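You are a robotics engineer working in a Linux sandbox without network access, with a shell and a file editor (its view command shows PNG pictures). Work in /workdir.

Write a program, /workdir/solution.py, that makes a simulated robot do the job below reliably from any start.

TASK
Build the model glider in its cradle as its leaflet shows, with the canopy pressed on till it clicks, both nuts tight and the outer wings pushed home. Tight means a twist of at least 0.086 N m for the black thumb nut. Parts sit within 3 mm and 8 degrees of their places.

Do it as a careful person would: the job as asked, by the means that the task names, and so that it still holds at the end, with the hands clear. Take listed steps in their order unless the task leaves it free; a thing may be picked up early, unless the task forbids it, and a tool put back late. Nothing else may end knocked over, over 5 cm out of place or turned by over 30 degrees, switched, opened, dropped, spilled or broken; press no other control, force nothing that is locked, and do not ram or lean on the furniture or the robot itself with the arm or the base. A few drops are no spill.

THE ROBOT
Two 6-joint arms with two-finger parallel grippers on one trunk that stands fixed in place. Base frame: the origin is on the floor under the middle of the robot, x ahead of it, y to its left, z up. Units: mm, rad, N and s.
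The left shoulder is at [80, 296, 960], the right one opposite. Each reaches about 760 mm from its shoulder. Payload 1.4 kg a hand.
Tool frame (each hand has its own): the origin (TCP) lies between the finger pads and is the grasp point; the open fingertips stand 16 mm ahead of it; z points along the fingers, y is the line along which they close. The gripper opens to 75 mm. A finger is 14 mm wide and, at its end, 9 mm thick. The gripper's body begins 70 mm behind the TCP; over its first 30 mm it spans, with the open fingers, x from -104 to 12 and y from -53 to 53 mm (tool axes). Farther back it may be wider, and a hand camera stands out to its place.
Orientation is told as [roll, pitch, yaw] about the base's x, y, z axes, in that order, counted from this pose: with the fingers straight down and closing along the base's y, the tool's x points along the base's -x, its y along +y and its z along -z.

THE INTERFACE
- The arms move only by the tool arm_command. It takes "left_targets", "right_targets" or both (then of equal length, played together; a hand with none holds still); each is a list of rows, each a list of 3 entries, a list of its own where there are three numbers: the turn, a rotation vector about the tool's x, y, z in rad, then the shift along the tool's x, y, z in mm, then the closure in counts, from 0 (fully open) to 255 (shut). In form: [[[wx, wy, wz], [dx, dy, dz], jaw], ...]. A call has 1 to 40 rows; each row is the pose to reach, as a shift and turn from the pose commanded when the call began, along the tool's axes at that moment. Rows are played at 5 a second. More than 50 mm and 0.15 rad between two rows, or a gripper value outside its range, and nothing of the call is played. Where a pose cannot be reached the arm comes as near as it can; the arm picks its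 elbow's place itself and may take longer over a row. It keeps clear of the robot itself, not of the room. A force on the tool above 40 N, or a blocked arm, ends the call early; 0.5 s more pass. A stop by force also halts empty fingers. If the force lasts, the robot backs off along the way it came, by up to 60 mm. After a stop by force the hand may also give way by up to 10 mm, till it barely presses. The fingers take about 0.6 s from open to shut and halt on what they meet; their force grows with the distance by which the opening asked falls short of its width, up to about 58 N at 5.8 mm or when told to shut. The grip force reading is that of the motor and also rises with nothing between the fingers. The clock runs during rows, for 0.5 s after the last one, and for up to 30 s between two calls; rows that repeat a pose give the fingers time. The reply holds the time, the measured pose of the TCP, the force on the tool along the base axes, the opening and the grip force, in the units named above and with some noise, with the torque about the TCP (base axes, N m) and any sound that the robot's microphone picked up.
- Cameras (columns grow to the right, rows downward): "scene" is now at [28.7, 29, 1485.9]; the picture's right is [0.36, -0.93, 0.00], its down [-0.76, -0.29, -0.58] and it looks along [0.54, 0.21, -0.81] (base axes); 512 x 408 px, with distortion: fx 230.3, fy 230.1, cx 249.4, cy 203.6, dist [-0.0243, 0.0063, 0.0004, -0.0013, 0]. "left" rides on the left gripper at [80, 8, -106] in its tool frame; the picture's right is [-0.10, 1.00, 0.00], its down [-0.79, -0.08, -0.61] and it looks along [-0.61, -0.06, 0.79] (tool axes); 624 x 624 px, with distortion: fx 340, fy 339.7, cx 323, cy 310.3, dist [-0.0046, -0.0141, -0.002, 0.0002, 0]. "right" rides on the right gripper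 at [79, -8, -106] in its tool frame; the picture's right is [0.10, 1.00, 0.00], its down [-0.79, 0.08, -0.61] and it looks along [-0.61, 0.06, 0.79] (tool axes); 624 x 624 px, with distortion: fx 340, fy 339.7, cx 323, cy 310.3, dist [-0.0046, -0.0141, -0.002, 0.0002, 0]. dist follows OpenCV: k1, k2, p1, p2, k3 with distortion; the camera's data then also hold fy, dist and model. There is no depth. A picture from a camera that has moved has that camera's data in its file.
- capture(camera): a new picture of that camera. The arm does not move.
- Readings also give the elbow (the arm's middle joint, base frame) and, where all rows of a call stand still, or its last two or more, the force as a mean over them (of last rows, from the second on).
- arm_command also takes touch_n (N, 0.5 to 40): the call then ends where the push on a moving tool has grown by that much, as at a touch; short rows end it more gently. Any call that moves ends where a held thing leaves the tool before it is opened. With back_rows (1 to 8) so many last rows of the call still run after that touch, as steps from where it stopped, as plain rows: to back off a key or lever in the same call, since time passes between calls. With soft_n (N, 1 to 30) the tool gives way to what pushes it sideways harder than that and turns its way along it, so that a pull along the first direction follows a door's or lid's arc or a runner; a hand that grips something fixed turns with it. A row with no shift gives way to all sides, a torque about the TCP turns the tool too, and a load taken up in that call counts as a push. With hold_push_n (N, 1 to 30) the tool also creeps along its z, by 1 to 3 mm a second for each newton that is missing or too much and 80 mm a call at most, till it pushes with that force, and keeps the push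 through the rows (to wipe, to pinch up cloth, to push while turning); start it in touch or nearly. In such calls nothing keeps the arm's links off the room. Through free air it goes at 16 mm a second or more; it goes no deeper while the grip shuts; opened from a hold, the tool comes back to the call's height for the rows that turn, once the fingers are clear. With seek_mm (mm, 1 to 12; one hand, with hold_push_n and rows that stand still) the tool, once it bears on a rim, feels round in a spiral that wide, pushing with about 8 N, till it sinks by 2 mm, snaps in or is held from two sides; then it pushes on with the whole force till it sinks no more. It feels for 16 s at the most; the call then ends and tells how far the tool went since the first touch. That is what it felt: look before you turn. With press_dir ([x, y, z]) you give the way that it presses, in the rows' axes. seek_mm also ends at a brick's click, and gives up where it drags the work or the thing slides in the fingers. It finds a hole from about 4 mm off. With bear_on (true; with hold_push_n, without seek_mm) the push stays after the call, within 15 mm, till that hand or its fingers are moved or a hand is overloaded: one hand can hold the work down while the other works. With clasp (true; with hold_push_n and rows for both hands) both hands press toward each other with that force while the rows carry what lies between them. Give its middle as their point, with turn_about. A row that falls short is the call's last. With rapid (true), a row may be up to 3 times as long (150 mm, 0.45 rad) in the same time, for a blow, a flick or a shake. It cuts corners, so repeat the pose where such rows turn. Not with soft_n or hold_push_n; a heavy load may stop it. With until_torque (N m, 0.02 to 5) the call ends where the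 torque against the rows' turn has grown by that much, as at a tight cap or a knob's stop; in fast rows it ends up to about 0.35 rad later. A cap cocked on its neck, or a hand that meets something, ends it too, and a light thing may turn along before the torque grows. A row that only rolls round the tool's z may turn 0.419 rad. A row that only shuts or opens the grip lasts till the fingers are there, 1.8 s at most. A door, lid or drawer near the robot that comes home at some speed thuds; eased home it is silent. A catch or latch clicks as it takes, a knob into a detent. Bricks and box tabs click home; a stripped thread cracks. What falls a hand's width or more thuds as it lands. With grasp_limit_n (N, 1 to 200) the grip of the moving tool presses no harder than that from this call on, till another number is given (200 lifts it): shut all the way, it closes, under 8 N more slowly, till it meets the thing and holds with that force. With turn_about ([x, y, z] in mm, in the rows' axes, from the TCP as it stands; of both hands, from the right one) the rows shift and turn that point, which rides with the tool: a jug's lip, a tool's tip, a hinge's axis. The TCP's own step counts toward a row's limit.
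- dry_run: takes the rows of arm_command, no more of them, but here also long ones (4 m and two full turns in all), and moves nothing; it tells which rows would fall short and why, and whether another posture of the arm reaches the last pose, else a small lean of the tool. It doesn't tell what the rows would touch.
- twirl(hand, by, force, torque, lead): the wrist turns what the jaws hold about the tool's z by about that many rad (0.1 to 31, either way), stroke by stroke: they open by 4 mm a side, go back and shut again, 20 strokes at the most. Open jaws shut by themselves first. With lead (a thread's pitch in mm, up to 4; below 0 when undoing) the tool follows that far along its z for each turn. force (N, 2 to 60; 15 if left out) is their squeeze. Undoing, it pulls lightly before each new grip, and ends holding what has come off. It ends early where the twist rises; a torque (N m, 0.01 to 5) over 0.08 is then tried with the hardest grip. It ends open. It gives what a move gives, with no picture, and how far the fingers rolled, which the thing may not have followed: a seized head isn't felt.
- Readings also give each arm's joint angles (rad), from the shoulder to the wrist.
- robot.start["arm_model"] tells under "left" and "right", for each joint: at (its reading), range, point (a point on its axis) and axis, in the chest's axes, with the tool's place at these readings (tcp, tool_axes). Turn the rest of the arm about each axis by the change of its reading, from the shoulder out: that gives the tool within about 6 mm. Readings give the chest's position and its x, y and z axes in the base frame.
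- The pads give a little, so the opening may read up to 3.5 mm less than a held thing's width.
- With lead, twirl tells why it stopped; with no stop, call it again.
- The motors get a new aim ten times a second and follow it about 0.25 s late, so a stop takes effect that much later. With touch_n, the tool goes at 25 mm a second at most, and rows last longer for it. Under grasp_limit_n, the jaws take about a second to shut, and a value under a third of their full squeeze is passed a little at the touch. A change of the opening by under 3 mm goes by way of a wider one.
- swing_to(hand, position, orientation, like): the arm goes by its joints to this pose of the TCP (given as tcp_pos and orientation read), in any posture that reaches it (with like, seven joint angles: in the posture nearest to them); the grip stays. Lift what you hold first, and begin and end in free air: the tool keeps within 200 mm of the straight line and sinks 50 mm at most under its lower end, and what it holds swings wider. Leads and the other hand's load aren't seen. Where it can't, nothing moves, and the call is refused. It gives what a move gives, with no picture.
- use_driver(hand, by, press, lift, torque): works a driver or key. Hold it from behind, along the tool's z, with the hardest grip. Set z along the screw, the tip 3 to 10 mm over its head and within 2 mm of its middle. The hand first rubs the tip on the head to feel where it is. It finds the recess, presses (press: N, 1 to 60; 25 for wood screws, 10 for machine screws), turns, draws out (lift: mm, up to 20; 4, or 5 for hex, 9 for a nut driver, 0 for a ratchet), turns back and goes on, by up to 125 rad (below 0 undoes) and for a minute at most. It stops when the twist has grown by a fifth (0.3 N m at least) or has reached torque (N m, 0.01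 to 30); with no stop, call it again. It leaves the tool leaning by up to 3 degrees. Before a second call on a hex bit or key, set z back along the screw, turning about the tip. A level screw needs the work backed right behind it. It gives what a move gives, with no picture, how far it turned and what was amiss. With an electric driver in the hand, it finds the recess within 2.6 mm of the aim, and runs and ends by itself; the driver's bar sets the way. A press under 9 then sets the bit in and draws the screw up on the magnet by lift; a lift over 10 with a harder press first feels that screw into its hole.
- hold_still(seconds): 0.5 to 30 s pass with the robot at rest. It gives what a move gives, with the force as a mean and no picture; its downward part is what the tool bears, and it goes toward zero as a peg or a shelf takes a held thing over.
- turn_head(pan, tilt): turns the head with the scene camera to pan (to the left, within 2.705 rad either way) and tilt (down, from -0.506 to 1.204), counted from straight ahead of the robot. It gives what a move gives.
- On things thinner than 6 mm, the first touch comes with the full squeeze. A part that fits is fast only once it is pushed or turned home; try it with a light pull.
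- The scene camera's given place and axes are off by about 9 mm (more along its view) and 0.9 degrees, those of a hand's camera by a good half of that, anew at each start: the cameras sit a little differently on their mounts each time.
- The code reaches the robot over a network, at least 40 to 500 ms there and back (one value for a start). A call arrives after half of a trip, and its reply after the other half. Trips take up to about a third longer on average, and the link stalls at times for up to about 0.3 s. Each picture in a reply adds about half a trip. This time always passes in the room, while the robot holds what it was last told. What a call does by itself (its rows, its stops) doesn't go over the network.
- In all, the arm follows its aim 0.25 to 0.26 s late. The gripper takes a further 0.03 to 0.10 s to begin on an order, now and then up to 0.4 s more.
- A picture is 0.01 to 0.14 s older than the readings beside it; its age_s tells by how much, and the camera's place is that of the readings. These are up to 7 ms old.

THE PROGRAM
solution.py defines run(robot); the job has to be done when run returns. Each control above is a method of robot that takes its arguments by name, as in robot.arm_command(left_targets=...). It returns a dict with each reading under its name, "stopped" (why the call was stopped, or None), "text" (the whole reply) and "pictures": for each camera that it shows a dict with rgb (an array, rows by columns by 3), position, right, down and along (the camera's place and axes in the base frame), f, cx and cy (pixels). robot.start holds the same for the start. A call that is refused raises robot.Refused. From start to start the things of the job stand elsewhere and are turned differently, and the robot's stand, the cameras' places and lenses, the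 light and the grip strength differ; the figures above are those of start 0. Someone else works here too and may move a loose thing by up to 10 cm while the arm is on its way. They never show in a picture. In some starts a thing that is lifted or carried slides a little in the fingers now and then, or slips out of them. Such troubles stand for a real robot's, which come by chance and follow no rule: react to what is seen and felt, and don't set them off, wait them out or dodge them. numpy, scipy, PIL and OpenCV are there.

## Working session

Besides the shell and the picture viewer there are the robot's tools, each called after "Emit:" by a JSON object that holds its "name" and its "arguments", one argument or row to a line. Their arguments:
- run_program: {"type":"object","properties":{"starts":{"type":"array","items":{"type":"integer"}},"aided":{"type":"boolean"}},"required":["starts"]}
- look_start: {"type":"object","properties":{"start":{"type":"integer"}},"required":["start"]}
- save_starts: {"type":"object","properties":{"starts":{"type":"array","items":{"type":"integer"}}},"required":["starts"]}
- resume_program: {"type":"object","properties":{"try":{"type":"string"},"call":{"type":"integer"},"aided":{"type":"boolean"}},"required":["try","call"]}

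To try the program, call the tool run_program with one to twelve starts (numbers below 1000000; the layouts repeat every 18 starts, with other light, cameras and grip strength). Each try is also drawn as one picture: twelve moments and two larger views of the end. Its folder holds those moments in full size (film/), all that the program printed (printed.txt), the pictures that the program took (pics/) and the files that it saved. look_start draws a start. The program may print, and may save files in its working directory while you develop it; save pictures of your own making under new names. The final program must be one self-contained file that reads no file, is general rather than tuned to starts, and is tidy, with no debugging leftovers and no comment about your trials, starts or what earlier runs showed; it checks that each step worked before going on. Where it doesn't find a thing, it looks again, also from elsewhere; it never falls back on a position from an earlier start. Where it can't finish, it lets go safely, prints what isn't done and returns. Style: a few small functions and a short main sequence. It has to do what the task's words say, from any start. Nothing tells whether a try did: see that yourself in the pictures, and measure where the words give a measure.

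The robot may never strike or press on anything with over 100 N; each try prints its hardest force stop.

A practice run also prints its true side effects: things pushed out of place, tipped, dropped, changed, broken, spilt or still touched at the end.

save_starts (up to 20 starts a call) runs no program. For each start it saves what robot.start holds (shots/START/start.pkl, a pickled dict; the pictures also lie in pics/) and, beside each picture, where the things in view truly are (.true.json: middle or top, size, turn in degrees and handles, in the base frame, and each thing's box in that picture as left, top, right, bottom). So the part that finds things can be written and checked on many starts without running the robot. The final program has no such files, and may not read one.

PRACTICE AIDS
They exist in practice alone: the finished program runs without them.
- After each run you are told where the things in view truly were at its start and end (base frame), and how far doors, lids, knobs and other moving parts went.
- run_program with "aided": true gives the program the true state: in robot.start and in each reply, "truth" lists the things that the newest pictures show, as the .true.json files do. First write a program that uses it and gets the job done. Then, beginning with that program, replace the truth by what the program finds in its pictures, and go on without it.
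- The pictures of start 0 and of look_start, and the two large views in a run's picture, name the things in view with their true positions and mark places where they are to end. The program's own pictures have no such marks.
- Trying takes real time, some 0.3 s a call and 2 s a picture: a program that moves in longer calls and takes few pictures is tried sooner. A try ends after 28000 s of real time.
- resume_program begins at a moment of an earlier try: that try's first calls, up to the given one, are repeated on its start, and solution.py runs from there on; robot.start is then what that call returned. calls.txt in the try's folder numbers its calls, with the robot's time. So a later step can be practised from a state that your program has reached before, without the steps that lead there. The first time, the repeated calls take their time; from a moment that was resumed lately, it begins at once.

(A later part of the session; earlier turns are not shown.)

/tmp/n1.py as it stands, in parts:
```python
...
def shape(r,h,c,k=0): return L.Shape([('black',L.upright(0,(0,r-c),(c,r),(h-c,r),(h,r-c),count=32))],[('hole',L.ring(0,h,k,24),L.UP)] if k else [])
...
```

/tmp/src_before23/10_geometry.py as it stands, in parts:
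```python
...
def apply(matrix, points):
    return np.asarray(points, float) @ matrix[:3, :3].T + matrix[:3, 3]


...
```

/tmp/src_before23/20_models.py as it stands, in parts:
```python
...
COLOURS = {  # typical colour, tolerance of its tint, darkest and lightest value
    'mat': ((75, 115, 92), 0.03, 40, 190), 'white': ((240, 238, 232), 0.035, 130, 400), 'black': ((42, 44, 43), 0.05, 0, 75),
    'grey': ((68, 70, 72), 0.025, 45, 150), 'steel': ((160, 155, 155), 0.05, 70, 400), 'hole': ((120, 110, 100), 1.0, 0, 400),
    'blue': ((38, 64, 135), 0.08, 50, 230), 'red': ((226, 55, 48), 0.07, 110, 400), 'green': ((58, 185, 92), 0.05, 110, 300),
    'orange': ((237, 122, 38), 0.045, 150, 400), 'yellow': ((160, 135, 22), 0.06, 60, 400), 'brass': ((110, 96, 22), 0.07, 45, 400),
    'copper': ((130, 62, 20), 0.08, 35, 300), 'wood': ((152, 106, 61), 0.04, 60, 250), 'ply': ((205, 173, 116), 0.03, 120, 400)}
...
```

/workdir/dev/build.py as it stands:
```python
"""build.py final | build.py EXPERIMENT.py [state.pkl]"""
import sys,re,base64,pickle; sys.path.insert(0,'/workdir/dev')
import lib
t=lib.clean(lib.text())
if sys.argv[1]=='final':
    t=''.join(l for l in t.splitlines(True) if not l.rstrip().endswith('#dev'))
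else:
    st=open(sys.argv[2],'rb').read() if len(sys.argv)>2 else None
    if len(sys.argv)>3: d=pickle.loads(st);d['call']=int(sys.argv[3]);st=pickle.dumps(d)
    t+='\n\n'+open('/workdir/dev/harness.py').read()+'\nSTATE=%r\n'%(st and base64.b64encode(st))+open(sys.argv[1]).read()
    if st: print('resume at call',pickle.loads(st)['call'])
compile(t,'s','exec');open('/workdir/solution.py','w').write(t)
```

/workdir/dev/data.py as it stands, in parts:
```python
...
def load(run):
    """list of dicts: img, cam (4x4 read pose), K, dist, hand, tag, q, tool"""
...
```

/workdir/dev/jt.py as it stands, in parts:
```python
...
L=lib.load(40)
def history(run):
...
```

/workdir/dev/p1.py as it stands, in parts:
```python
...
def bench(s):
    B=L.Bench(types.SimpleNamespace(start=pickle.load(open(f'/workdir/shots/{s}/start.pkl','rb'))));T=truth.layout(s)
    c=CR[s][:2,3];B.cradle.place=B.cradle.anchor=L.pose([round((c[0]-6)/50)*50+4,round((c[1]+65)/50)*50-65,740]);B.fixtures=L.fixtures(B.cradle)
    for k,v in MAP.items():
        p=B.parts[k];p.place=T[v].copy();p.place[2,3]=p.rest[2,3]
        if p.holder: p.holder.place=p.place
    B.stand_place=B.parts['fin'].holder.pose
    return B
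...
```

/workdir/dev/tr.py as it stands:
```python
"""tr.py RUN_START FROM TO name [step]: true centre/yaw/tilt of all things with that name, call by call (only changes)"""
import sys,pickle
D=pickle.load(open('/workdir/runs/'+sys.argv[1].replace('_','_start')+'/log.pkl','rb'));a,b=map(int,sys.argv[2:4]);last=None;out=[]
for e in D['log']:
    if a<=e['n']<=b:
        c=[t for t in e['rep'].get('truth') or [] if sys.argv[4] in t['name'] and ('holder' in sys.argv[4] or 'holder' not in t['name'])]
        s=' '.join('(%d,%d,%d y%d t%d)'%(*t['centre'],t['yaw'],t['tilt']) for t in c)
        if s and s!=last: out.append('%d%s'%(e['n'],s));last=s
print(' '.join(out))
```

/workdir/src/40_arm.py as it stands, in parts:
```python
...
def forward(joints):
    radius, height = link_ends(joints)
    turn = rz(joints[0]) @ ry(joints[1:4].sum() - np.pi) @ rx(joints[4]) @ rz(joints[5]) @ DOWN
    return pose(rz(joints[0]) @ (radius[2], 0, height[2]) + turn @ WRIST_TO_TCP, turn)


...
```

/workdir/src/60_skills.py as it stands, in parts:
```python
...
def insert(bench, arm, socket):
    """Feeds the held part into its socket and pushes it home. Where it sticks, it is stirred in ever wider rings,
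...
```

View /tmp/m1.png

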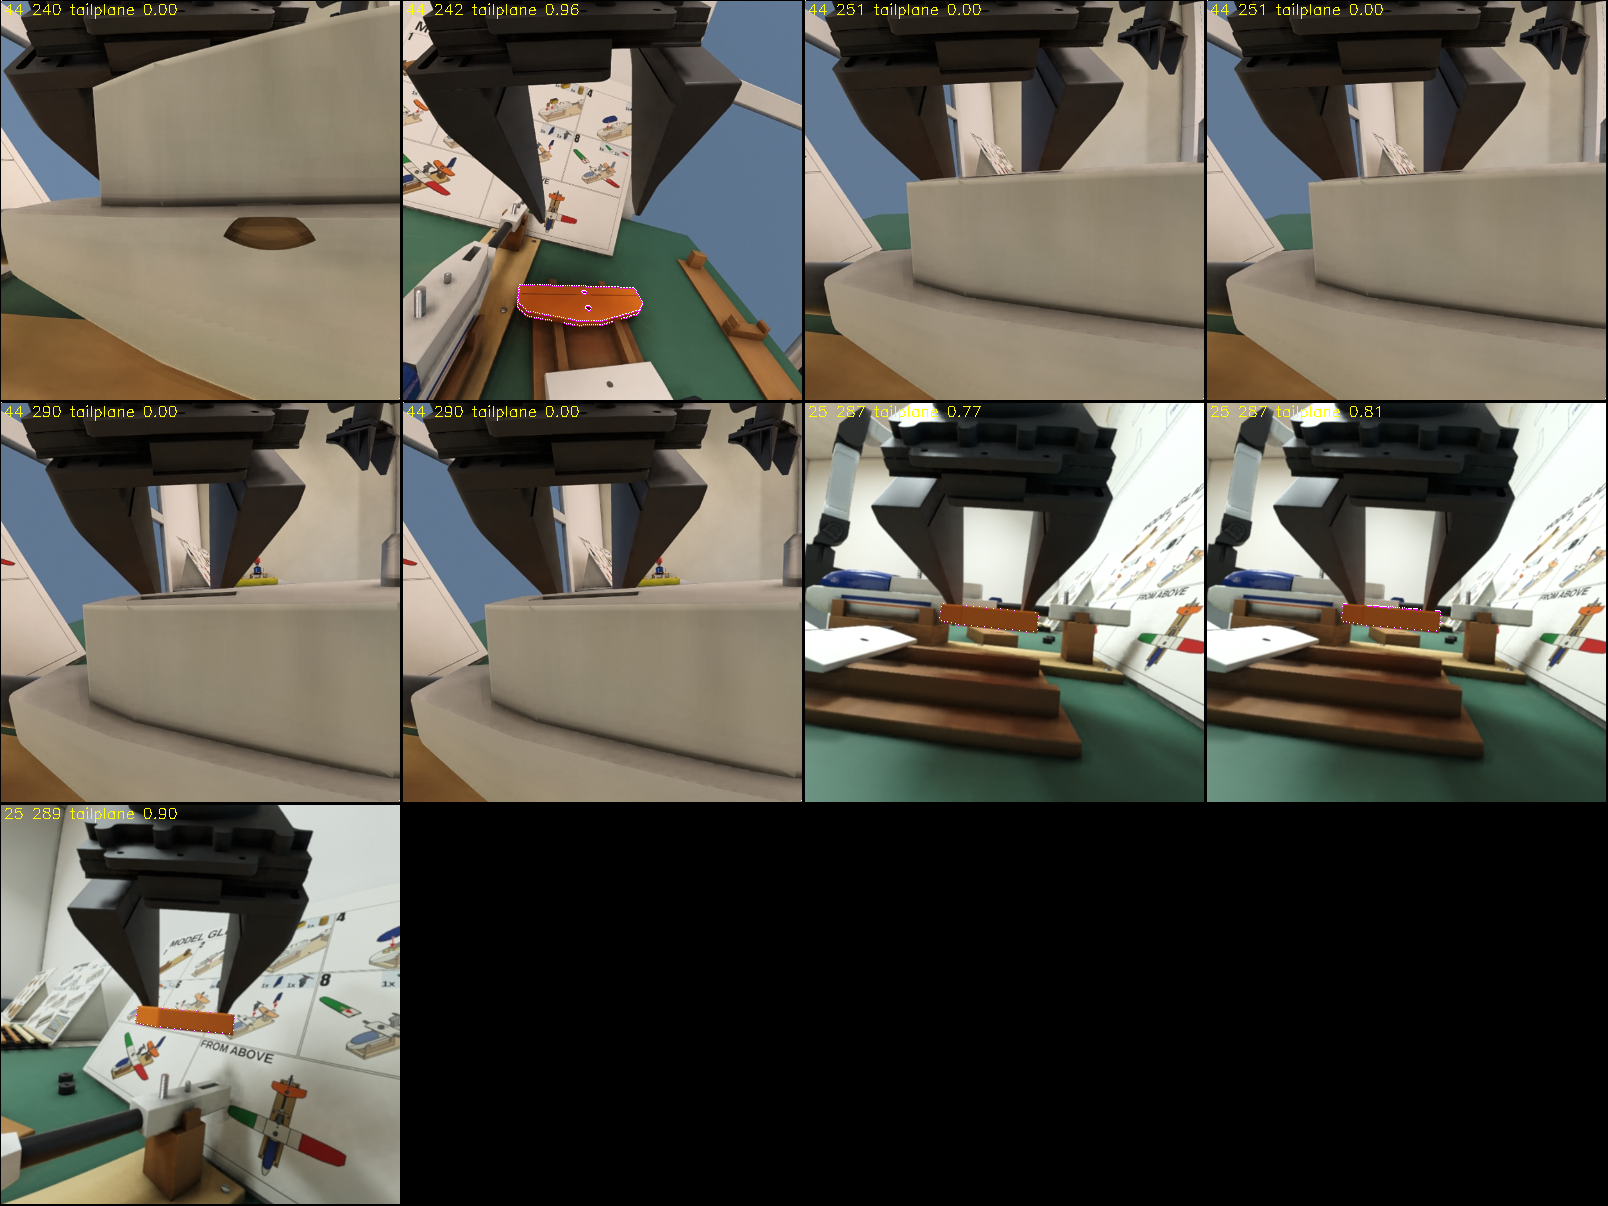

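```bash
cd /workdir; cat dev/jt.py | head -40; cat dev/harness.py | head -70
```

```text
"""joint-level command/reading history of dev runs"""
import sys,pickle,re,numpy as np; sys.path.insert(0,'/workdir/dev')
import lib
from scipy.spatial.transform import Rotation as R
L=lib.load(40)
def history(run):
    D=pickle.load(open('/workdir/runs/%s/log.pkl'%run,'rb'))['log'];cmd={};last={};out=[]
    for l in D:
        rep=l['rep'];Q={}
        for h,s in(('left',1),('right',-1)):
            if h+'_tcp_pos' in rep: Q[h]=L.pose(np.array(rep[h+'_tcp_pos'])-(60,300*s,960),R.from_euler('xyz',rep[h+'_orientation']).as_matrix()@L.DOWN)
        if l['name']=='swing_to':
            h=l['kw']['hand'];s=1 if h=='left' else -1
            cmd[h]=L.pose(np.array(l['kw']['position'])-(60,300*s,960),R.from_euler('xyz',l['kw']['orientation']).as_matrix()@L.DOWN)
        if l['name']=='arm_command':
            h='left' if 'left_targets' in l['kw'] else 'right';rows=l['kw'][h+'_targets']
            if h in cmd:
                a0=cmd[h];path=[L.inverse(a0@L.from_step(np.r_[r[1],r[0]])) for r in rows];cmd[h]=a0@L.from_step(np.r_[rows[-1][1],rows[-1][0]])
                if rep.get('stopped'): cmd[h]=Q[h]
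                elif h in last: out.append(dict(n=l['n'],h=h,a0=L.inverse(a0),a1=path[-1],path=np.array(path),q0=L.inverse(last[h]),q1=L.inverse(Q[h]),F=np.array(rep[h+'_wrist_force']),jaw=rows[-1][2],qr=rep.get(h+'_joint angles'),t=rep['time']))
        last.update(Q)
    return out
if __name__=='__main__':
    import cv2
    H=[x for s in (14,0,12,5,9) for x in history('018_start%d'%s)];print(len(H))
    pickle.dump(H,open('/tmp/H.pkl','wb'))
    H=[x for x in H if abs(x['a1']-x['a0']).max()<0.05 and np.linalg.norm(x['F'])<5]
    ims=[]
    for j in range(6):
        im=np.full((420,420,3),255,'u1');S=10
        for k in range(-20,21,5):
            cv2.line(im,(210+k*S,0),(210+k*S,420),(225,225,225) if k else (120,120,120));cv2.line(im,(0,210+k*S),(420,210+k*S),(225,225,225) if k else (120,120,120))
        for x in H:
            d=(x['a1'][j]-x['q0'][j])*1000;m=(x['q1'][j]-x['q0'][j])*1000
            cv2.circle(im,(int(210+d*S),int(210-m*S)),1,(200,0,0) if x['h']=='left' else (0,0,220),-1)
        cv2.putText(im,'J%d  x: aim-q0  y: q1-q0 (5 mrad grid)'%(j+1),(5,15),0,.45,(0,0,0));ims.append(im)
    cv2.imwrite('/tmp/m1.png',np.vstack([np.hstack(ims[:3]),np.hstack(ims[3:])]))
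# ---- development harness (appended by dev/build.py)
import pickle, traceback, time, base64
LOG, TEXT, PICS, CALLS = [], [], [], [0]; cv2.setNumThreads(1)
def fmt(v, n=1): return '[' + ' '.join('%.*f' % (n, x) for x in v) + ']'
def say(*a, loud=False):
    s = '%d ' % CALLS[0] + ' '.join(map(str, a)); TEXT.append(s)
    if loud: TEXT[-1] += ' !!'
    if 'END' in s or 'Traceback' in s: print(s)
def note(tag, arm, goal=None):
    s = ''
    if goal is not None:
        s = 'err %s rot %s' % (fmt(arm.pose[:3, 3] - goal[:3, 3]), fmt(np.degrees(Rotation.from_matrix(arm.pose[:3, :3] @ goal[:3, :3].T).as_rotvec())))
    say(tag, arm.name[0], 'z%.1f' % arm.pose[2, 3], s, 'lag', fmt((forward(arm.aim) - forward(arm.joints))[:3, 3]), 'F', fmt(arm.force, 0), 'T', fmt(arm.torque, 2), 'dj', fmt((arm.aim - arm.joints) * 1000, 0), 'w%.1f' % arm.width)
def show(bench, thing, pictures, before, support):
    p = pictures[-1]; now = thing.pose; c = thing.shape.middle
    say('FIT', thing.name, 'q%.2f' % support, 'at', fmt(now[:3, 3]), fmt(np.degrees(Rotation.from_matrix(now[:3, :3]).as_rotvec())), 'moved', fmt(apply(now, c) - apply(before, c)), fmt(np.degrees(Rotation.from_matrix(now[:3, :3] @ before[:3, :3].T).as_rotvec())))
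    scene = [t for t in bench.things if t.name != thing.name] + [thing]
    uv = [trace(p, t, scene)[1] for t in scene if t.rides_on(thing)]
    PICS.append(dict(call=p.shot['call'], at=CALLS[0], name=thing.name, uv=np.vstack(uv).astype('f4'), q=support, camera=p.camera, pose=now, before=before, joints=getattr(p, 'joints', None), free=np.packbits(p.free), scene={t.name: t.pose for t in scene}))
class Recorder:
    def __init__(s, robot): s.r, s.start, s.Refused = robot, robot.start, robot.Refused
    def __getattr__(s, name):
        def call(**kw):
            rep = getattr(s.r, name)(**kw); CALLS[0] += 1
            for p in rep.get('pictures', {}).values(): p['call'] = CALLS[0]
            LOG.append(dict(n=CALLS[0], name=name, kw=kw, rep={k: v for k, v in rep.items() if k not in ('pictures', 'arm_model')}, pics={c: {k: v for k, v in p.items() if k != 'rgb'} for c, p in rep.get('pictures', {}).items()}))
            odd = [l for l in rep['text'].split('\n') if not re.match(r'time|left_|right_|chest|head pan|taken|(left|right) joints allow|truth', l)]
            if odd or rep.get('stopped'): say('  >>', name, rep.get('stopped'), '|', ' '.join(odd)[:400])
            return rep
        return call
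def snapshot(bench, tag):
    things = {t.name: (t.place, t.parent.name if t.parent else None) for t in bench.things}
    arms = {a.name: {k: v for k, v in vars(a).items() if isinstance(v, (np.ndarray, int, float)) or k == 'sightings'} for a in bench.arms}
    pickle.dump(dict(things=things, arms=arms, call=CALLS[0]), open('state_%s.pkl' % tag.replace(' ', '_'), 'wb')); say('STATE', tag, 't=%.0f cpu=%.0f' % (time.time() - T0, time.process_time())); flush()
def restore(robot, state):
    start = robot.start
    robot.start = dict(BLANK); bench = Bench(robot); robot.start = start
    every = {t.name: t for t in [bench.cradle, *bench.arms, *bench.parts.values(), *[p.holder for p in bench.parts.values() if p.holder]]}
    for a in bench.arms:
        vars(a).update(state['arms'][a.name])
        for side, finger in a.fingers.items(): finger.place = pose((0, side * a.width / 2, 0))
    for n, (place, parent) in state['things'].items():
        every[n].place, every[n].parent = place, every.get(parent)
        if parent in ('left', 'right'): every[parent].load = every[n]
    bench.fixtures = fixtures(bench.cradle); CALLS[0] = state['call']
    return bench
BLANK = {h + k: v for h in ('left', 'right') for k, v in (('_orientation', [0, 0, 0]), ('_tcp_pos', [350, 0, 980]), ('_width', 75), ('_ft_torque', [0, 0, 0]), ('_wrist_force', [0, 0, 0]))}
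BLANK['text'] = ''
BLANK['pictures'] = {h: dict(position=[0, 0, 0], right=[1, 0, 0], down=[0, 1, 0], along=[0, 0, 1]) for h in ('left', 'right')}
main = run
def run(robot):
    global T0
    T0 = time.time(); robot = Recorder(robot)
    for p in robot.start.get('pictures', {}).values(): p['call'] = 0
    try:
        experiment(restore(robot, pickle.loads(base64.b64decode(STATE))) if STATE else Bench(robot)) if experiment else main(robot)
    except Exception:
        say(traceback.format_exc()[-900:], loud=True)
    finally:
        say('END t=%.0f cpu=%.0f' % (time.time() - T0, time.process_time()), loud=True); flush(); pickle.dump(dict(log=LOG, fits=PICS), open('log.pkl', 'wb'))
def flush(): open('notes.txt', 'w').write('\n'.join(TEXT) + '\n')
```

```bash
cd /workdir; cat > /tmp/t2.py <<'E'
import sys; sys.path.insert(0,'/workdir/dev')
from jt import *
np.set_printoptions(precision=3,suppress=True,linewidth=200)
H=history('023_start44')
for x in H:
    if 236<=x['n']<=250: print(x['n'],len(x['path']),x['a1'],((x['a1']-x['q1'])*1000).round(),x['F'].round(), x['t'])
H=[x for r in ('023_start44','023_start39','023_start25','023_start36','022_start26','022_start21','022_start28') for x in history(r)]
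for lo,hi in ((0.4,.5),(.5,.6),(.6,.7),(.7,.85),(.85,1.1),(1.1,1.5),(1.5,3)):
    d=np.array([(x['a1']-x['q1'])*1000 for x in H if lo<=x['a1'][2]<hi])
    if len(d): print(lo,len(d),'med',np.median(d,0).round(),'p95',np.percentile(abs(d),95,axis=0).round(),'max',abs(d).max(0).round())
E
python3 /tmp/t2.py
```

```text
237 1 [-0.508  1.262  0.581  0.771 -0.543 -0.648] [ 3.  0.  3. -2. -2. -2.] [-1.  0. -0.] 460.2
238 4 [-0.505  1.336  0.562  0.714 -0.546 -0.651] [  4.   4.  16. -18.  -7.  -5.] [ 4. -3. -0.] 461.6
239 3 [-0.502  1.334  0.569  0.705 -0.551 -0.654] [  4.  14. -22.  14.  -9.  -8.] [-6.  2.  1.] 462.8
241 12 [-0.605  0.801  1.135  0.641  0.077  0.737] [ -1. -16.  15.  -3.  -2.   2.] [-0.  1. -1.] 466.0
243 12 [-0.503  1.328  0.585  0.697 -0.546 -0.649] [  1.   4.  14. -23.  -3.  -3.] [-4.  2.  0.] 469.3
244 3 [-0.502  1.293  0.653  0.67  -0.548 -0.652] [  2.  10. -37.  15.  -5.  -5.] [-3.  1.  0.] 470.5
245 3 [-0.501  1.295  0.633  0.685 -0.552 -0.655] [  3.  10. -12.   6.  -8. -10.] [ 1. -0.  1.] 471.7
246 1 [-0.501  1.295  0.633  0.685 -0.552 -0.655] [  4.   8.  -5.   2. -11.  -5.] [-0. -0.  0.] 472.6
247 4 [-0.502  1.319  0.673  0.624 -0.548 -0.652] [ 2.  8.  2. -3. -7. -2.] [-1.  1. -0.] 474.0
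248 1 [-0.502  1.319  0.673  0.624 -0.548 -0.652] [ 2.  7.  4. -5. -7. -2.] [-1.  0.  1.] 475.5
249 2 [-0.502  1.298  0.662  0.651 -0.548 -0.652] [  2.  -1. -19.  16.  -5.  -3.] [ 4. -2. -1.] 476.5
250 5 [-0.503  1.267  0.621  0.715 -0.545 -0.653] [ 0. -8. -5.  4. -0.  0.] [ 5. -2. -1.] 478.0
0.4 9 med [ -0.   0. -12.   6.   1.  -0.] p95 [ 6. 23. 42. 24. 10.  6.] max [ 7. 24. 42. 24. 10.  7.]
0.5 43 med [ 0.  5. -8.  1. -1.  1.] p95 [ 4. 26. 47. 48. 11.  7.] max [ 6. 36. 85. 55. 15. 11.]
0.6 123 med [-2.  3. -0. -2.  1. -1.] p95 [ 5. 23. 49. 31. 10. 11.] max [  6. 210. 351. 218.  23.  17.]
0.7 96 med [ 1.  5. -5.  0. -1.  0.] p95 [ 6. 22. 26. 35.  9. 12.] max [ 12. 200. 411. 305.  10.  16.]
0.85 476 med [ 1.  5. -3.  0.  0. -0.] p95 [ 9. 18. 23. 19. 11. 11.] max [17. 27. 39. 36. 33. 20.]
1.1 874 med [ 1.  3. -1. -2. -1. -0.] p95 [ 6. 14. 14. 13.  8.  8.] max [17. 21. 31. 37. 20. 79.]
1.5 1134 med [ 1.  1. -0. -1. -0. -1.] p95 [ 7. 12. 11. 12.  9. 12.] max [15. 21. 18. 30. 30. 23.]
```

```bash
cd /workdir; cat > /tmp/t2.py <<'E'
import sys; sys.path.insert(0,'/workdir/dev')
from jt import *
np.set_printoptions(precision=2,suppress=True,linewidth=200)
for r in ('023_start44','023_start39','023_start25','023_start36','022_start26','022_start21','022_start28'):
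    H=history(r)
    for k,x in enumerate(H):
        d=(x['a1']-x['q1'])*1000
        if abs(d).max()>55:
            for y in H[k-1:k+2]:
                e=(L.forward(y['a1'])-L.forward(y['q1']))[:3,3]
                print(r[:3],r[9:],y['n'],y['h'][0],len(y['path']),'a0',y['a0'][1:4],'a1',y['a1'],'minelb %.2f'%y['path'][:,2].min(),((y['a1']-y['q1'])*1000).round(),e.round(),y['F'].round(), y['t'])
            print()
E
python3 /tmp/t2.py | cut -c1-230 | head -50
```

```text
023 25 273 r 23 a0 [0.01 1.6  1.3 ] a1 [0.25 1.3  0.55 1.07 0.94 1.33] minelb 0.55 [ -3.  -5.  24. -11.   4.  11.] [-1. -2. -4.] [-6. -0. -0.] 523.1
023 25 275 r 1 a0 [1.3  0.55 1.07] a1 [0.25 1.3  0.55 1.07 0.94 1.33] minelb 0.55 [ -1. -36.  85. -48.   3.   2.] [-2. -1. -3.] [1. 0. 0.] 524.5
023 25 276 r 4 a0 [1.3  0.55 1.07] a1 [0.25 1.36 0.57 1.   0.94 1.32] minelb 0.55 [ 3.  2.  2.  3. -1. -1.] [-2.  1. -2.] [-3. -0.  2.] 525.8

023 25 318 l 23 a0 [ 0.95  1.36 -0.12] a1 [-0.5   0.97  1.3  -0.05  0.27  0.28] minelb 1.28 [-1.  8. 26. 12. -6. -0.] [-10.   4. -17.] [-1. -0.  3.] 609.4
023 25 320 l 23 a0 [ 0.97  1.3  -0.05] a1 [-0.56  1.05  1.11  0.16  0.54  0.52] minelb 1.08 [-17.  20.  31. -37. -17.  79.] [ -8. -14. -20.] [1. 4. 5.] 614.9
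023 25 322 l 23 a0 [1.05 1.11 0.16] a1 [-0.6   1.26  0.65  0.6   0.76  0.84] minelb 0.60 [ -4.  12.  20.   6. -22.   3.] [ -7.  -2. -16.] [ 1. -2.  3.] 620.3

022 26 656 l 1 a0 [1.16 0.79 0.49] a1 [-0.47  1.16  0.79  0.49  0.19  0.2 ] minelb 0.79 [ 1.  5.  1. -2. -2.  4.] [-0.  0. -3.] [ 2. -1.  0.] 1370.8
022 26 657 l 8 a0 [1.16 0.79 0.49] a1 [-0.36  1.29  0.53  0.68 -0.37 -0.41] minelb 0.53 [  3. -28.   8. -55. -15.   7.] [13. -6. 20.] [ 1. -1. -0.] 1373.5
022 26 658 l 1 a0 [1.29 0.53 0.68] a1 [-0.36  1.29  0.53  0.68 -0.37 -0.41] minelb 0.53 [ 1.  5. -3. -2. -7.  3.] [-0. -1. -2.] [ 2. -1.  1.] 1374.5

022 26 669 l 5 a0 [1.29 0.53 0.68] a1 [-0.47  1.16  0.8   0.49  0.19  0.19] minelb 0.52 [  2.  19. -19.  -6.   4.   8.] [ 4. -0. -4.] [-2.  1.  2.] 1391.0
022 26 670 l 1 a0 [1.16 0.8  0.49] a1 [-0.47  1.17  0.79  0.48  0.19  0.2 ] minelb 0.79 [  2.  13. -29. -55.   7.   9.] [16. -6.  9.] [-6.  3.  1.] 1391.8
022 26 671 l 1 a0 [1.17 0.79 0.48] a1 [-0.47  1.17  0.79  0.48  0.19  0.2 ] minelb 0.79 [  0.   5.   4. -86.   1.  14.] [15. -8.  6.] [-5.  3.  2.] 1392.9

022 26 670 l 1 a0 [1.16 0.8  0.49] a1 [-0.47  1.17  0.79  0.48  0.19  0.2 ] minelb 0.79 [  2.  13. -29. -55.   7.   9.] [16. -6.  9.] [-6.  3.  1.] 1391.8
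022 26 671 l 1 a0 [1.17 0.79 0.48] a1 [-0.47  1.17  0.79  0.48  0.19  0.2 ] minelb 0.79 [  0.   5.   4. -86.   1.  14.] [15. -8.  6.] [-5.  3.  2.] 1392.9
022 26 672 l 1 a0 [1.17 0.79 0.48] a1 [-0.47  1.17  0.79  0.48  0.19  0.2 ] minelb 0.79 [  0.  10.  -6. -82.   1.  15.] [16. -8.  6.] [0. 0. 0.] 1394.5

022 26 671 l 1 a0 [1.17 0.79 0.48] a1 [-0.47  1.17  0.79  0.48  0.19  0.2 ] minelb 0.79 [  0.   5.   4. -86.   1.  14.] [15. -8.  6.] [-5.  3.  2.] 1392.9
022 26 672 l 1 a0 [1.17 0.79 0.48] a1 [-0.47  1.17  0.79  0.48  0.19  0.2 ] minelb 0.79 [  0.  10.  -6. -82.   1.  15.] [16. -8.  6.] [0. 0. 0.] 1394.5
022 26 673 l 1 a0 [1.17 0.79 0.48] a1 [-0.47  1.17  0.79  0.48  0.19  0.2 ] minelb 0.79 [  1.   1.  14. -97.   0.  16.] [15. -7.  5.] [-1.  0. -1.] 1395.3

022 26 672 l 1 a0 [1.17 0.79 0.48] a1 [-0.47  1.17  0.79  0.48  0.19  0.2 ] minelb 0.79 [  0.  10.  -6. -82.   1.  15.] [16. -8.  6.] [0. 0. 0.] 1394.5
022 26 673 l 1 a0 [1.17 0.79 0.48] a1 [-0.47  1.17  0.79  0.48  0.19  0.2 ] minelb 0.79 [  1.   1.  14. -97.   0.  16.] [15. -7.  5.] [-1.  0. -1.] 1395.3
022 26 674 l 2 a0 [1.17 0.79 0.48] a1 [-0.47  1.16  0.76  0.59  0.19  0.2 ] minelb 0.76 [   2. -200.  411. -305.    1.   13.] [ 5. -2.  6.] [ 2. -1. -0.] 1396.4

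022 26 673 l 1 a0 [1.17 0.79 0.48] a1 [-0.47  1.17  0.79  0.48  0.19  0.2 ] minelb 0.79 [  1.   1.  14. -97.   0.  16.] [15. -7.  5.] [-1.  0. -1.] 1395.3
022 26 674 l 2 a0 [1.17 0.79 0.48] a1 [-0.47  1.16  0.76  0.59  0.19  0.2 ] minelb 0.76 [   2. -200.  411. -305.    1.   13.] [ 5. -2.  6.] [ 2. -1. -0.] 1396.4
022 26 675 l 7 a0 [1.16 0.76 0.59] a1 [-0.47  1.14  0.7   0.67  0.19  0.2 ] minelb 0.45 [   2. -187.  303. -206.    4.   10.] [ 5. -1. 26.] [ 2. -2.  0.] 1397.2

022 26 674 l 2 a0 [1.17 0.79 0.48] a1 [-0.47  1.16  0.76  0.59  0.19  0.2 ] minelb 0.76 [   2. -200.  411. -305.    1.   13.] [ 5. -2.  6.] [ 2. -1. -0.] 1396.4
022 26 675 l 7 a0 [1.16 0.76 0.59] a1 [-0.47  1.14  0.7   0.67  0.19  0.2 ] minelb 0.45 [   2. -187.  303. -206.    4.   10.] [ 5. -1. 26.] [ 2. -2.  0.] 1397.2
022 26 676 l 1 a0 [1.14 0.7  0.67] a1 [-0.47  1.14  0.7   0.67  0.19  0.2 ] minelb 0.70 [   2. -180.  312. -182.    5.   11.] [-2.  3. 17.] [ 1. -1.  0.] 1398.3

022 26 675 l 7 a0 [1.16 0.76 0.59] a1 [-0.47  1.14  0.7   0.67  0.19  0.2 ] minelb 0.45 [   2. -187.  303. -206.    4.   10.] [ 5. -1. 26.] [ 2. -2.  0.] 1397.2
022 26 676 l 1 a0 [1.14 0.7  0.67] a1 [-0.47  1.14  0.7   0.67  0.19  0.2 ] minelb 0.70 [   2. -180.  312. -182.    5.   11.] [-2.  3. 17.] [ 1. -1.  0.] 1398.3
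022 26 677 l 1 a0 [1.14 0.7  0.67] a1 [-0.47  1.14  0.7   0.67  0.19  0.2 ] minelb 0.70 [   2. -198.  327. -206.    5.   11.] [ 2.  1. 24.] [ 1. -1.  1.] 1399.3

022 26 676 l 1 a0 [1.14 0.7  0.67] a1 [-0.47  1.14  0.7   0.67  0.19  0.2 ] minelb 0.70 [   2. -180.  312. -182.    5.   11.] [-2.  3. 17.] [ 1. -1.  0.] 1398.3
022 26 677 l 1 a0 [1.14 0.7  0.67] a1 [-0.47  1.14  0.7   0.67  0.19  0.2 ] minelb 0.70 [   2. -198.  327. -206.    5.   11.] [ 2.  1. 24.] [ 1. -1.  1.] 1399.3
022 26 678 l 1 a0 [1.14 0.7  0.67] a1 [-0.47  1.14  0.7   0.67  0.19  0.2 ] minelb 0.70 [   2. -210.  351. -218.    2.   11.] [ 2.  1. 24.] [ 1. -0. -0.] 1400.2

022 26 677 l 1 a0 [1.14 0.7  0.67] a1 [-0.47  1.14  0.7   0.67  0.19  0.2 ] minelb 0.70 [   2. -198.  327. -206.    5.   11.] [ 2.  1. 24.] [ 1. -1.  1.] 1399.3
022 26 678 l 1 a0 [1.14 0.7  0.67] a1 [-0.47  1.14  0.7   0.67  0.19  0.2 ] minelb 0.70 [   2. -210.  351. -218.    2.   11.] [ 2.  1. 24.] [ 1. -0. -0.] 1400.2
022 26 679 l 1 a0 [1.14 0.7  0.67] a1 [-0.47  1.14  0.7   0.67  0.19  0.2 ] minelb 0.70 [   2. -187.  296. -189.    4.   12.] [ 3.  0. 27.] [-1. -0. -1.] 1401.2

022 26 678 l 1 a0 [1.14 0.7  0.67] a1 [-0.47  1.14  0.7   0.67  0.19  0.2 ] minelb 0.70 [   2. -210.  351. -218.    2.   11.] [ 2.  1. 24.] [ 1. -0. -0.] 1400.2
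022 26 679 l 1 a0 [1.14 0.7  0.67] a1 [-0.47  1.14  0.7   0.67  0.19  0.2 ] minelb 0.70 [   2. -187.  296. -189.    4.   12.] [ 3.  0. 27.] [-1. -0. -1.] 1401.2
```

```bash
cd /workdir; export OMP_NUM_THREADS=1; cat > dev/map.py <<'E'
"""map.py layouts: plan views"""
import sys; sys.path.insert(0,'/workdir/dev')
from p1 import *
import cv2
def draw(B,extra=(),S=0.52,title=''):
    im=np.full((int(620*S),int(1000*S),3),255,'u1')
    P=lambda p:np.c_[(500-p[:,1])*S,(780-p[:,0])*S].round().astype('i4')
    for v in range(200,800,100): cv2.line(im,(0,int((780-v)*S)),(999,int((780-v)*S)),(225,225,225))
    for v in range(-400,500,100): cv2.line(im,(int((500-v)*S),0),(int((500-v)*S),999),(225,225,225))
    for t in sorted(list(B.things)+list(extra),key=lambda t:'holder' not in t.name and t.name!='cradle'):
        for c,pts in t.shape.solids:
            h=cv2.convexHull(P(L.apply(t.pose,pts)));col=L.COLOURS[c][0][::-1] if c else (150,170,190)
            cv2.fillConvexPoly(im,h,col);cv2.polylines(im,[h],True,(0,0,0))
    cv2.putText(im,title,(4,16),0,.6,(0,0,255));return im
if __name__=='__main__':
    ims=[draw(bench(s),title=str(s)) for s in eval(sys.argv[1])]
    cv2.imwrite('/tmp/m1.png',np.vstack([np.hstack(ims[k:k+3]) for k in range(0,len(ims),3)]))
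E
python3 dev/map.py "[0,1,5,6,8,13,17,14,10]"
```

```text
(no output)
```

View /tmp/m1.png

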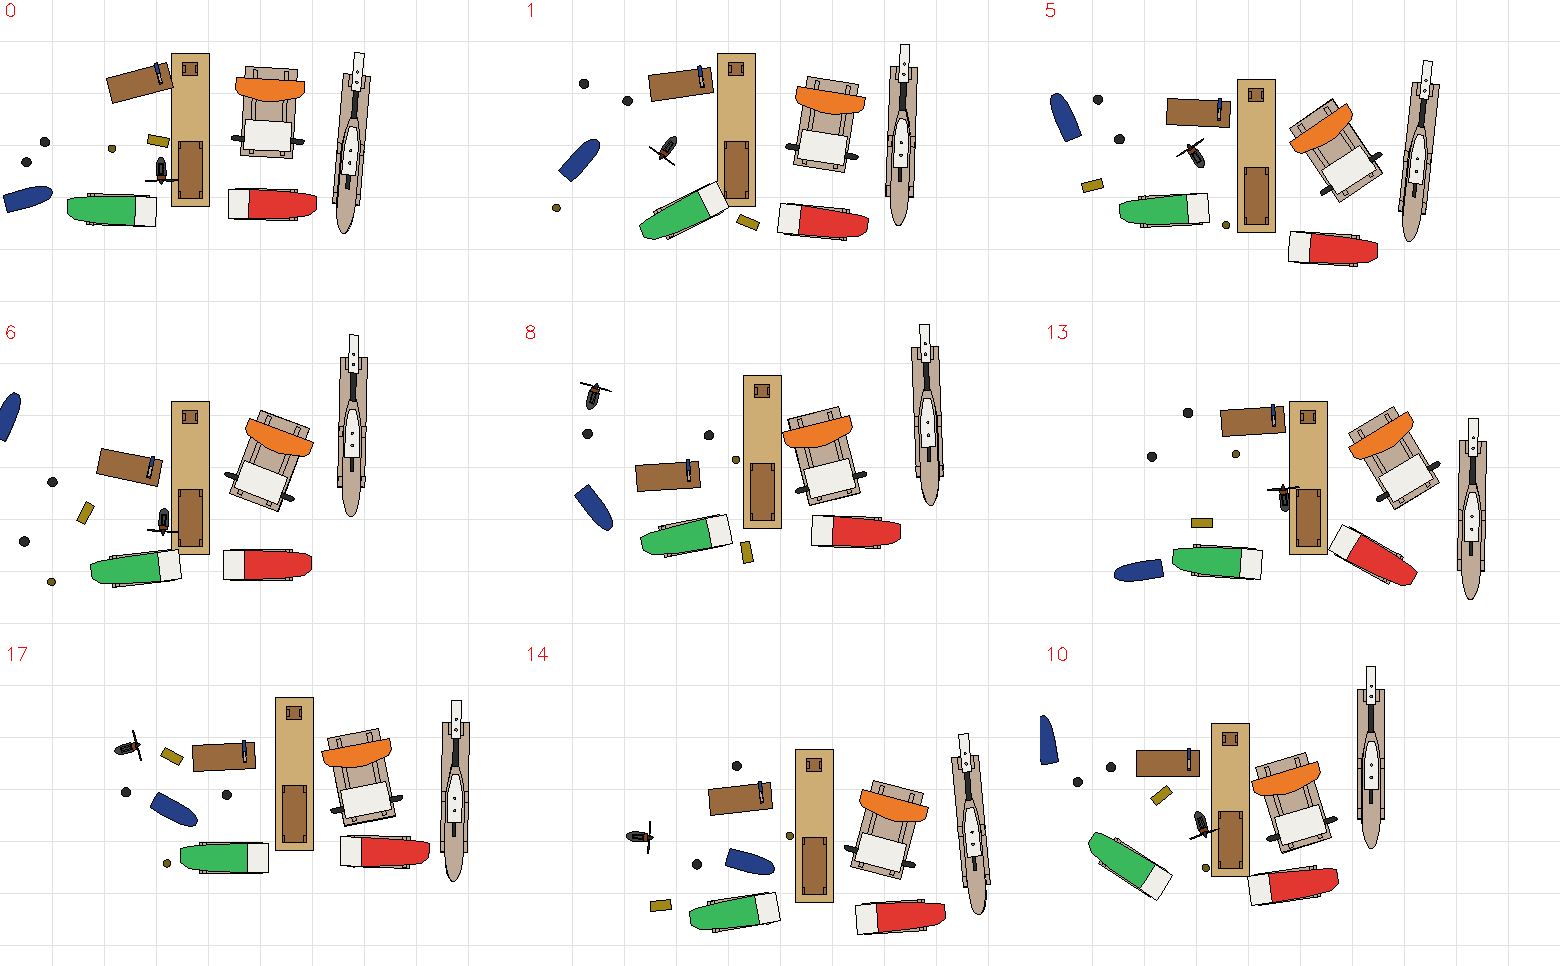

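```bash
cd /workdir; export OMP_NUM_THREADS=1; grep -n "weight" runs/023_start35/notes.txt | cut -c1-120; grep -n "holder\|TROUBLE" runs/023_start23/notes.txt | cut -c1-150 | head; python3 dev/tr.py 023_37 0 300 battery;  python3 dev/tr.py 023_37 186 300 fuselage; python3 -c "
import json
for t in json.load(open('shots/0/pics/000_scene.true.json'))['things']: print(t['name'],t.get('centre'),t.get('size'))" | head -40 | cut -c1-110; cat src/30_vision.py | sed -n '/^def guesses/,$p'
```

```text
23:38 FIT weight q0.50 at [595.9 -346.3 740.0] [0.0 0.0 17.2] moved [0.0 0.0 0.0] [0.0 0.0 0.0]
25:46 FIT weight q0.55 at [651.8 -86.5 740.4] [0.0 0.0 84.5] moved [0.0 0.0 0.0] [0.0 0.0 0.0]
26:49 FIT weight q0.55 at [354.0 196.3 739.9] [-0.0 -0.0 -111.1] moved [0.0 0.0 0.0] [0.0 0.0 0.0]
29:52 FIT weight q0.61 at [545.6 163.0 739.8] [-0.0 -0.0 5.2] moved [0.0 0.0 0.0] [0.0 0.0 0.0]
31:54 FIT weight q0.58 at [654.8 -81.9 740.1] [0.0 0.0 87.4] moved [0.0 0.0 0.0] [0.0 0.0 0.0]
32:59 FIT weight q0.56 at [558.4 200.7 740.0] [-0.0 0.0 -5.5] moved [0.0 0.0 0.0] [0.0 0.0 0.0]
34:62 FIT weight q0.55 at [650.7 -85.0 740.3] [0.0 0.0 23.9] moved [0.0 0.0 0.0] [0.0 0.0 0.0]
35:73 FIT weight q0.48 at [353.8 197.5 739.9] [-0.0 -0.0 30.8] moved [0.0 0.0 0.0] [0.0 0.0 0.0]
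37:76 STOPPED the weight could not be found !!
65:101 FIT fin's holder q0.88 at [559.0 144.8 757.4] [0.4 -0.2 -3.4] moved [-0.4 2.4 -0.5] [0.3 -0.0 -0.6]
68:105 FIT fin's holder q0.84 at [558.6 144.6 756.7] [0.4 -0.2 -3.4] moved [-0.3 -0.2 -0.7] [0.0 0.0 -0.0]
72:107 FIT fin's holder q0.87 at [558.5 144.1 756.9] [0.4 -0.2 -3.4] moved [-0.5 -0.7 -0.5] [0.0 -0.0 -0.0]
76:109 FIT fin's holder q0.81 at [558.7 144.7 756.6] [0.3 -0.2 -3.4] moved [-0.3 -0.1 -0.7] [-0.0 0.0 0.0]
81:111 FIT fin's holder q0.82 at [558.4 144.3 756.7] [0.4 -0.2 -3.4] moved [-0.5 -0.5 -0.6] [0.0 -0.0 -0.0]
85:113 FIT fin's holder q0.51 at [558.8 144.6 756.7] [0.4 -0.2 -3.4] moved [-0.1 -0.2 -0.7] [0.0 -0.0 -0.0]
90:115 FIT fin's holder q0.40 at [559.1 145.0 756.7] [0.4 -0.2 -3.4] moved [0.2 0.2 -0.6] [0.0 0.0 -0.0]
94:117 FIT fin's holder q0.37 at [559.4 145.5 757.1] [0.4 -0.2 -3.4] moved [0.5 0.7 -0.2] [0.0 0.0 -0.0]
98:119 FIT fin's holder q0.29 at [559.3 145.5 757.3] [0.4 -0.2 -3.4] moved [0.4 0.7 -0.1] [0.0 -0.0 -0.0]
104:124 FIT fin's holder q0.29 at [559.9 143.2 757.5] [0.2 -0.1 -3.0] moved [0.2 0.8 -0.5] [0.1 0.0 -0.2]
1(353,62,752 y-23 t0) 202(353,62,758 y-23 t0) 203(353,62,781 y-23 t0) 205(353,62,787 y-23 t0) 206(352,62,809 y-23 t0) 207(352,62,784 y-23 t0) 209(353,61,753 y-23 t0) 210(352,62,753 y-23 t0) 211(353,62,755 y-23 t0) 212(354,61,755 y-23 t0) 213(354,61,752 y-23 t0) 231(358,68,756 y-23 t2) 232(356,71,763 y-22 t2) 233(354,69,785 y-22 t2) 235(353,68,793 y-22 t2) 236(353,68,813 y-23 t2) 237(354,68,788 y-23 t2) 239(351,63,755 y-23 t6) 240(351,64,757 y-23 t6) 241(352,64,754 y-23 t7) 243(351,63,752 y-23 t0) 249(343,92,752 y-23 t0)
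186(519,80,798 y-90 t0) 203(521,80,805 y-90 t3) 205(522,80,808 y-90 t4) 206(526,80,818 y-90 t8) 207(528,80,806 y-90 t4) 209(528,80,805 y-90 t3) 224(526,80,806 y-90 t1) 226(526,79,806 y-91 t0) 227(522,63,819 y-91 t27) 228(522,62,820 y-91 t27) 229(517,56,831 y-91 t31) 230(517,55,831 y-92 t31) 231(519,7,783 y-136 t58) 249(518,-7,776 y60 t140) 250(518,-7,776 y60 t141)
white fuselage [506.0, -175.0, 783.0] [36.0, 349.0, 73.0]
brass nose weight [495.0, 285.0, 752.0] [14.0, 14.0, 24.0]
yellow flight battery [510.0, 197.0, 752.0] [18.0, 40.0, 24.0]
white wing centre [520.0, -14.0, 763.0] [141.0, 56.0, 10.0]
orange tailplane [607.0, -18.0, 761.0] [132.0, 42.0, 6.0]
grey motor pod [452.0, 191.0, 769.0] [60.0, 51.0, 58.0]
blue fin [640.0, 196.0, 782.0] [6.0, 42.0, 67.0]
red outer wing [388.0, -23.0, 763.0] [170.0, 56.0, 10.0]
green outer wing [377.0, 286.0, 763.0] [170.0, 56.0, 10.0]
blue canopy [401.0, 446.0, 751.0] [34.0, 92.0, 22.0]
black thumb nut [469.0, 450.0, 745.0] [18.0, 17.0, 11.0]
black thumb nut [508.0, 415.0, 745.0] [18.0, 17.0, 11.0]
green wing's holder [377.0, 274.0, 749.0] [120.0, 60.0, 18.0]
red wing's holder [388.0, -11.0, 749.0] [120.0, 60.0, 18.0]
fin holder [621.0, 233.0, 750.0] [120.0, 50.0, 20.0]
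fuselage holder [512.0, -175.0, 756.0] [52.0, 250.0, 32.0]
def guesses(picture, shape, rest, blockers, count=3):
    """The likeliest few poses of a shape that rests so somewhere on the table, judged by colours."""
    random, middle = np.random.default_rng(0), apply(rest, shape.middle)
    rest, pitch = pose(-middle * (1, 1, 0)) @ rest, np.clip(shape.radius / 5, 3, 12)
    grid = np.array(list(product(np.arange(*WORKSPACE[0], pitch), np.arange(*WORKSPACE[1], pitch), middle[2:])))
    grid = grid[picture.shows(grid)]
    size = int(np.clip(shape.radius * picture.matrix[0, 0] / (picture.eye[2] - TABLE) / 2, 1, 15))
    near_mat = cv2.dilate(picture.likeness('mat'), np.ones((4 * size + 9,) * 2))
    promise = cv2.blur(picture.likeness(max(COLOURS, key=list(shape.skin_colour).count)), (size, size)) * near_mat
    promise = promise[tuple(picture.project(grid).round().astype(int).T[::-1])] * picture.shows(grid, blockers, 3.0)
    seeds = grid[np.argsort(-promise)[:min(500, (promise > 0.15).sum())], :2]
    if not len(seeds):
        return []
    places = np.c_[seeds[random.integers(len(seeds), size=3000)], random.uniform(-np.pi, np.pi, 3000)]
    scale = np.array([pitch, pitch, 0.25])
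    for shrink in (1, 0.6, 0.35, 0.2, 0):
        scores = colour_scores(picture, shape, level_poses(places, rest))
        order = np.argsort(-scores)
        cells = np.floor(places[order] / (scale * (3, 3, 2) * max(shrink, 0.6)))
        best = order[np.sort(np.unique(cells, axis=0, return_index=True)[1])][:60]
        places = np.repeat(places[best], 12, 0)
        places[np.arange(len(places)) % 12 > 0] += random.normal(size=(11 * len(best), 3)) * scale * shrink
    found = []
    for where, score in zip(level_poses(places[::12], rest), scores[best]):
        if score > 0.2 and all(norm(apply(where, shape.corners) - apply(other, shape.corners), axis=1).max() > shape.radius for other in found):
            found.append(where)
    return found[:count]
```

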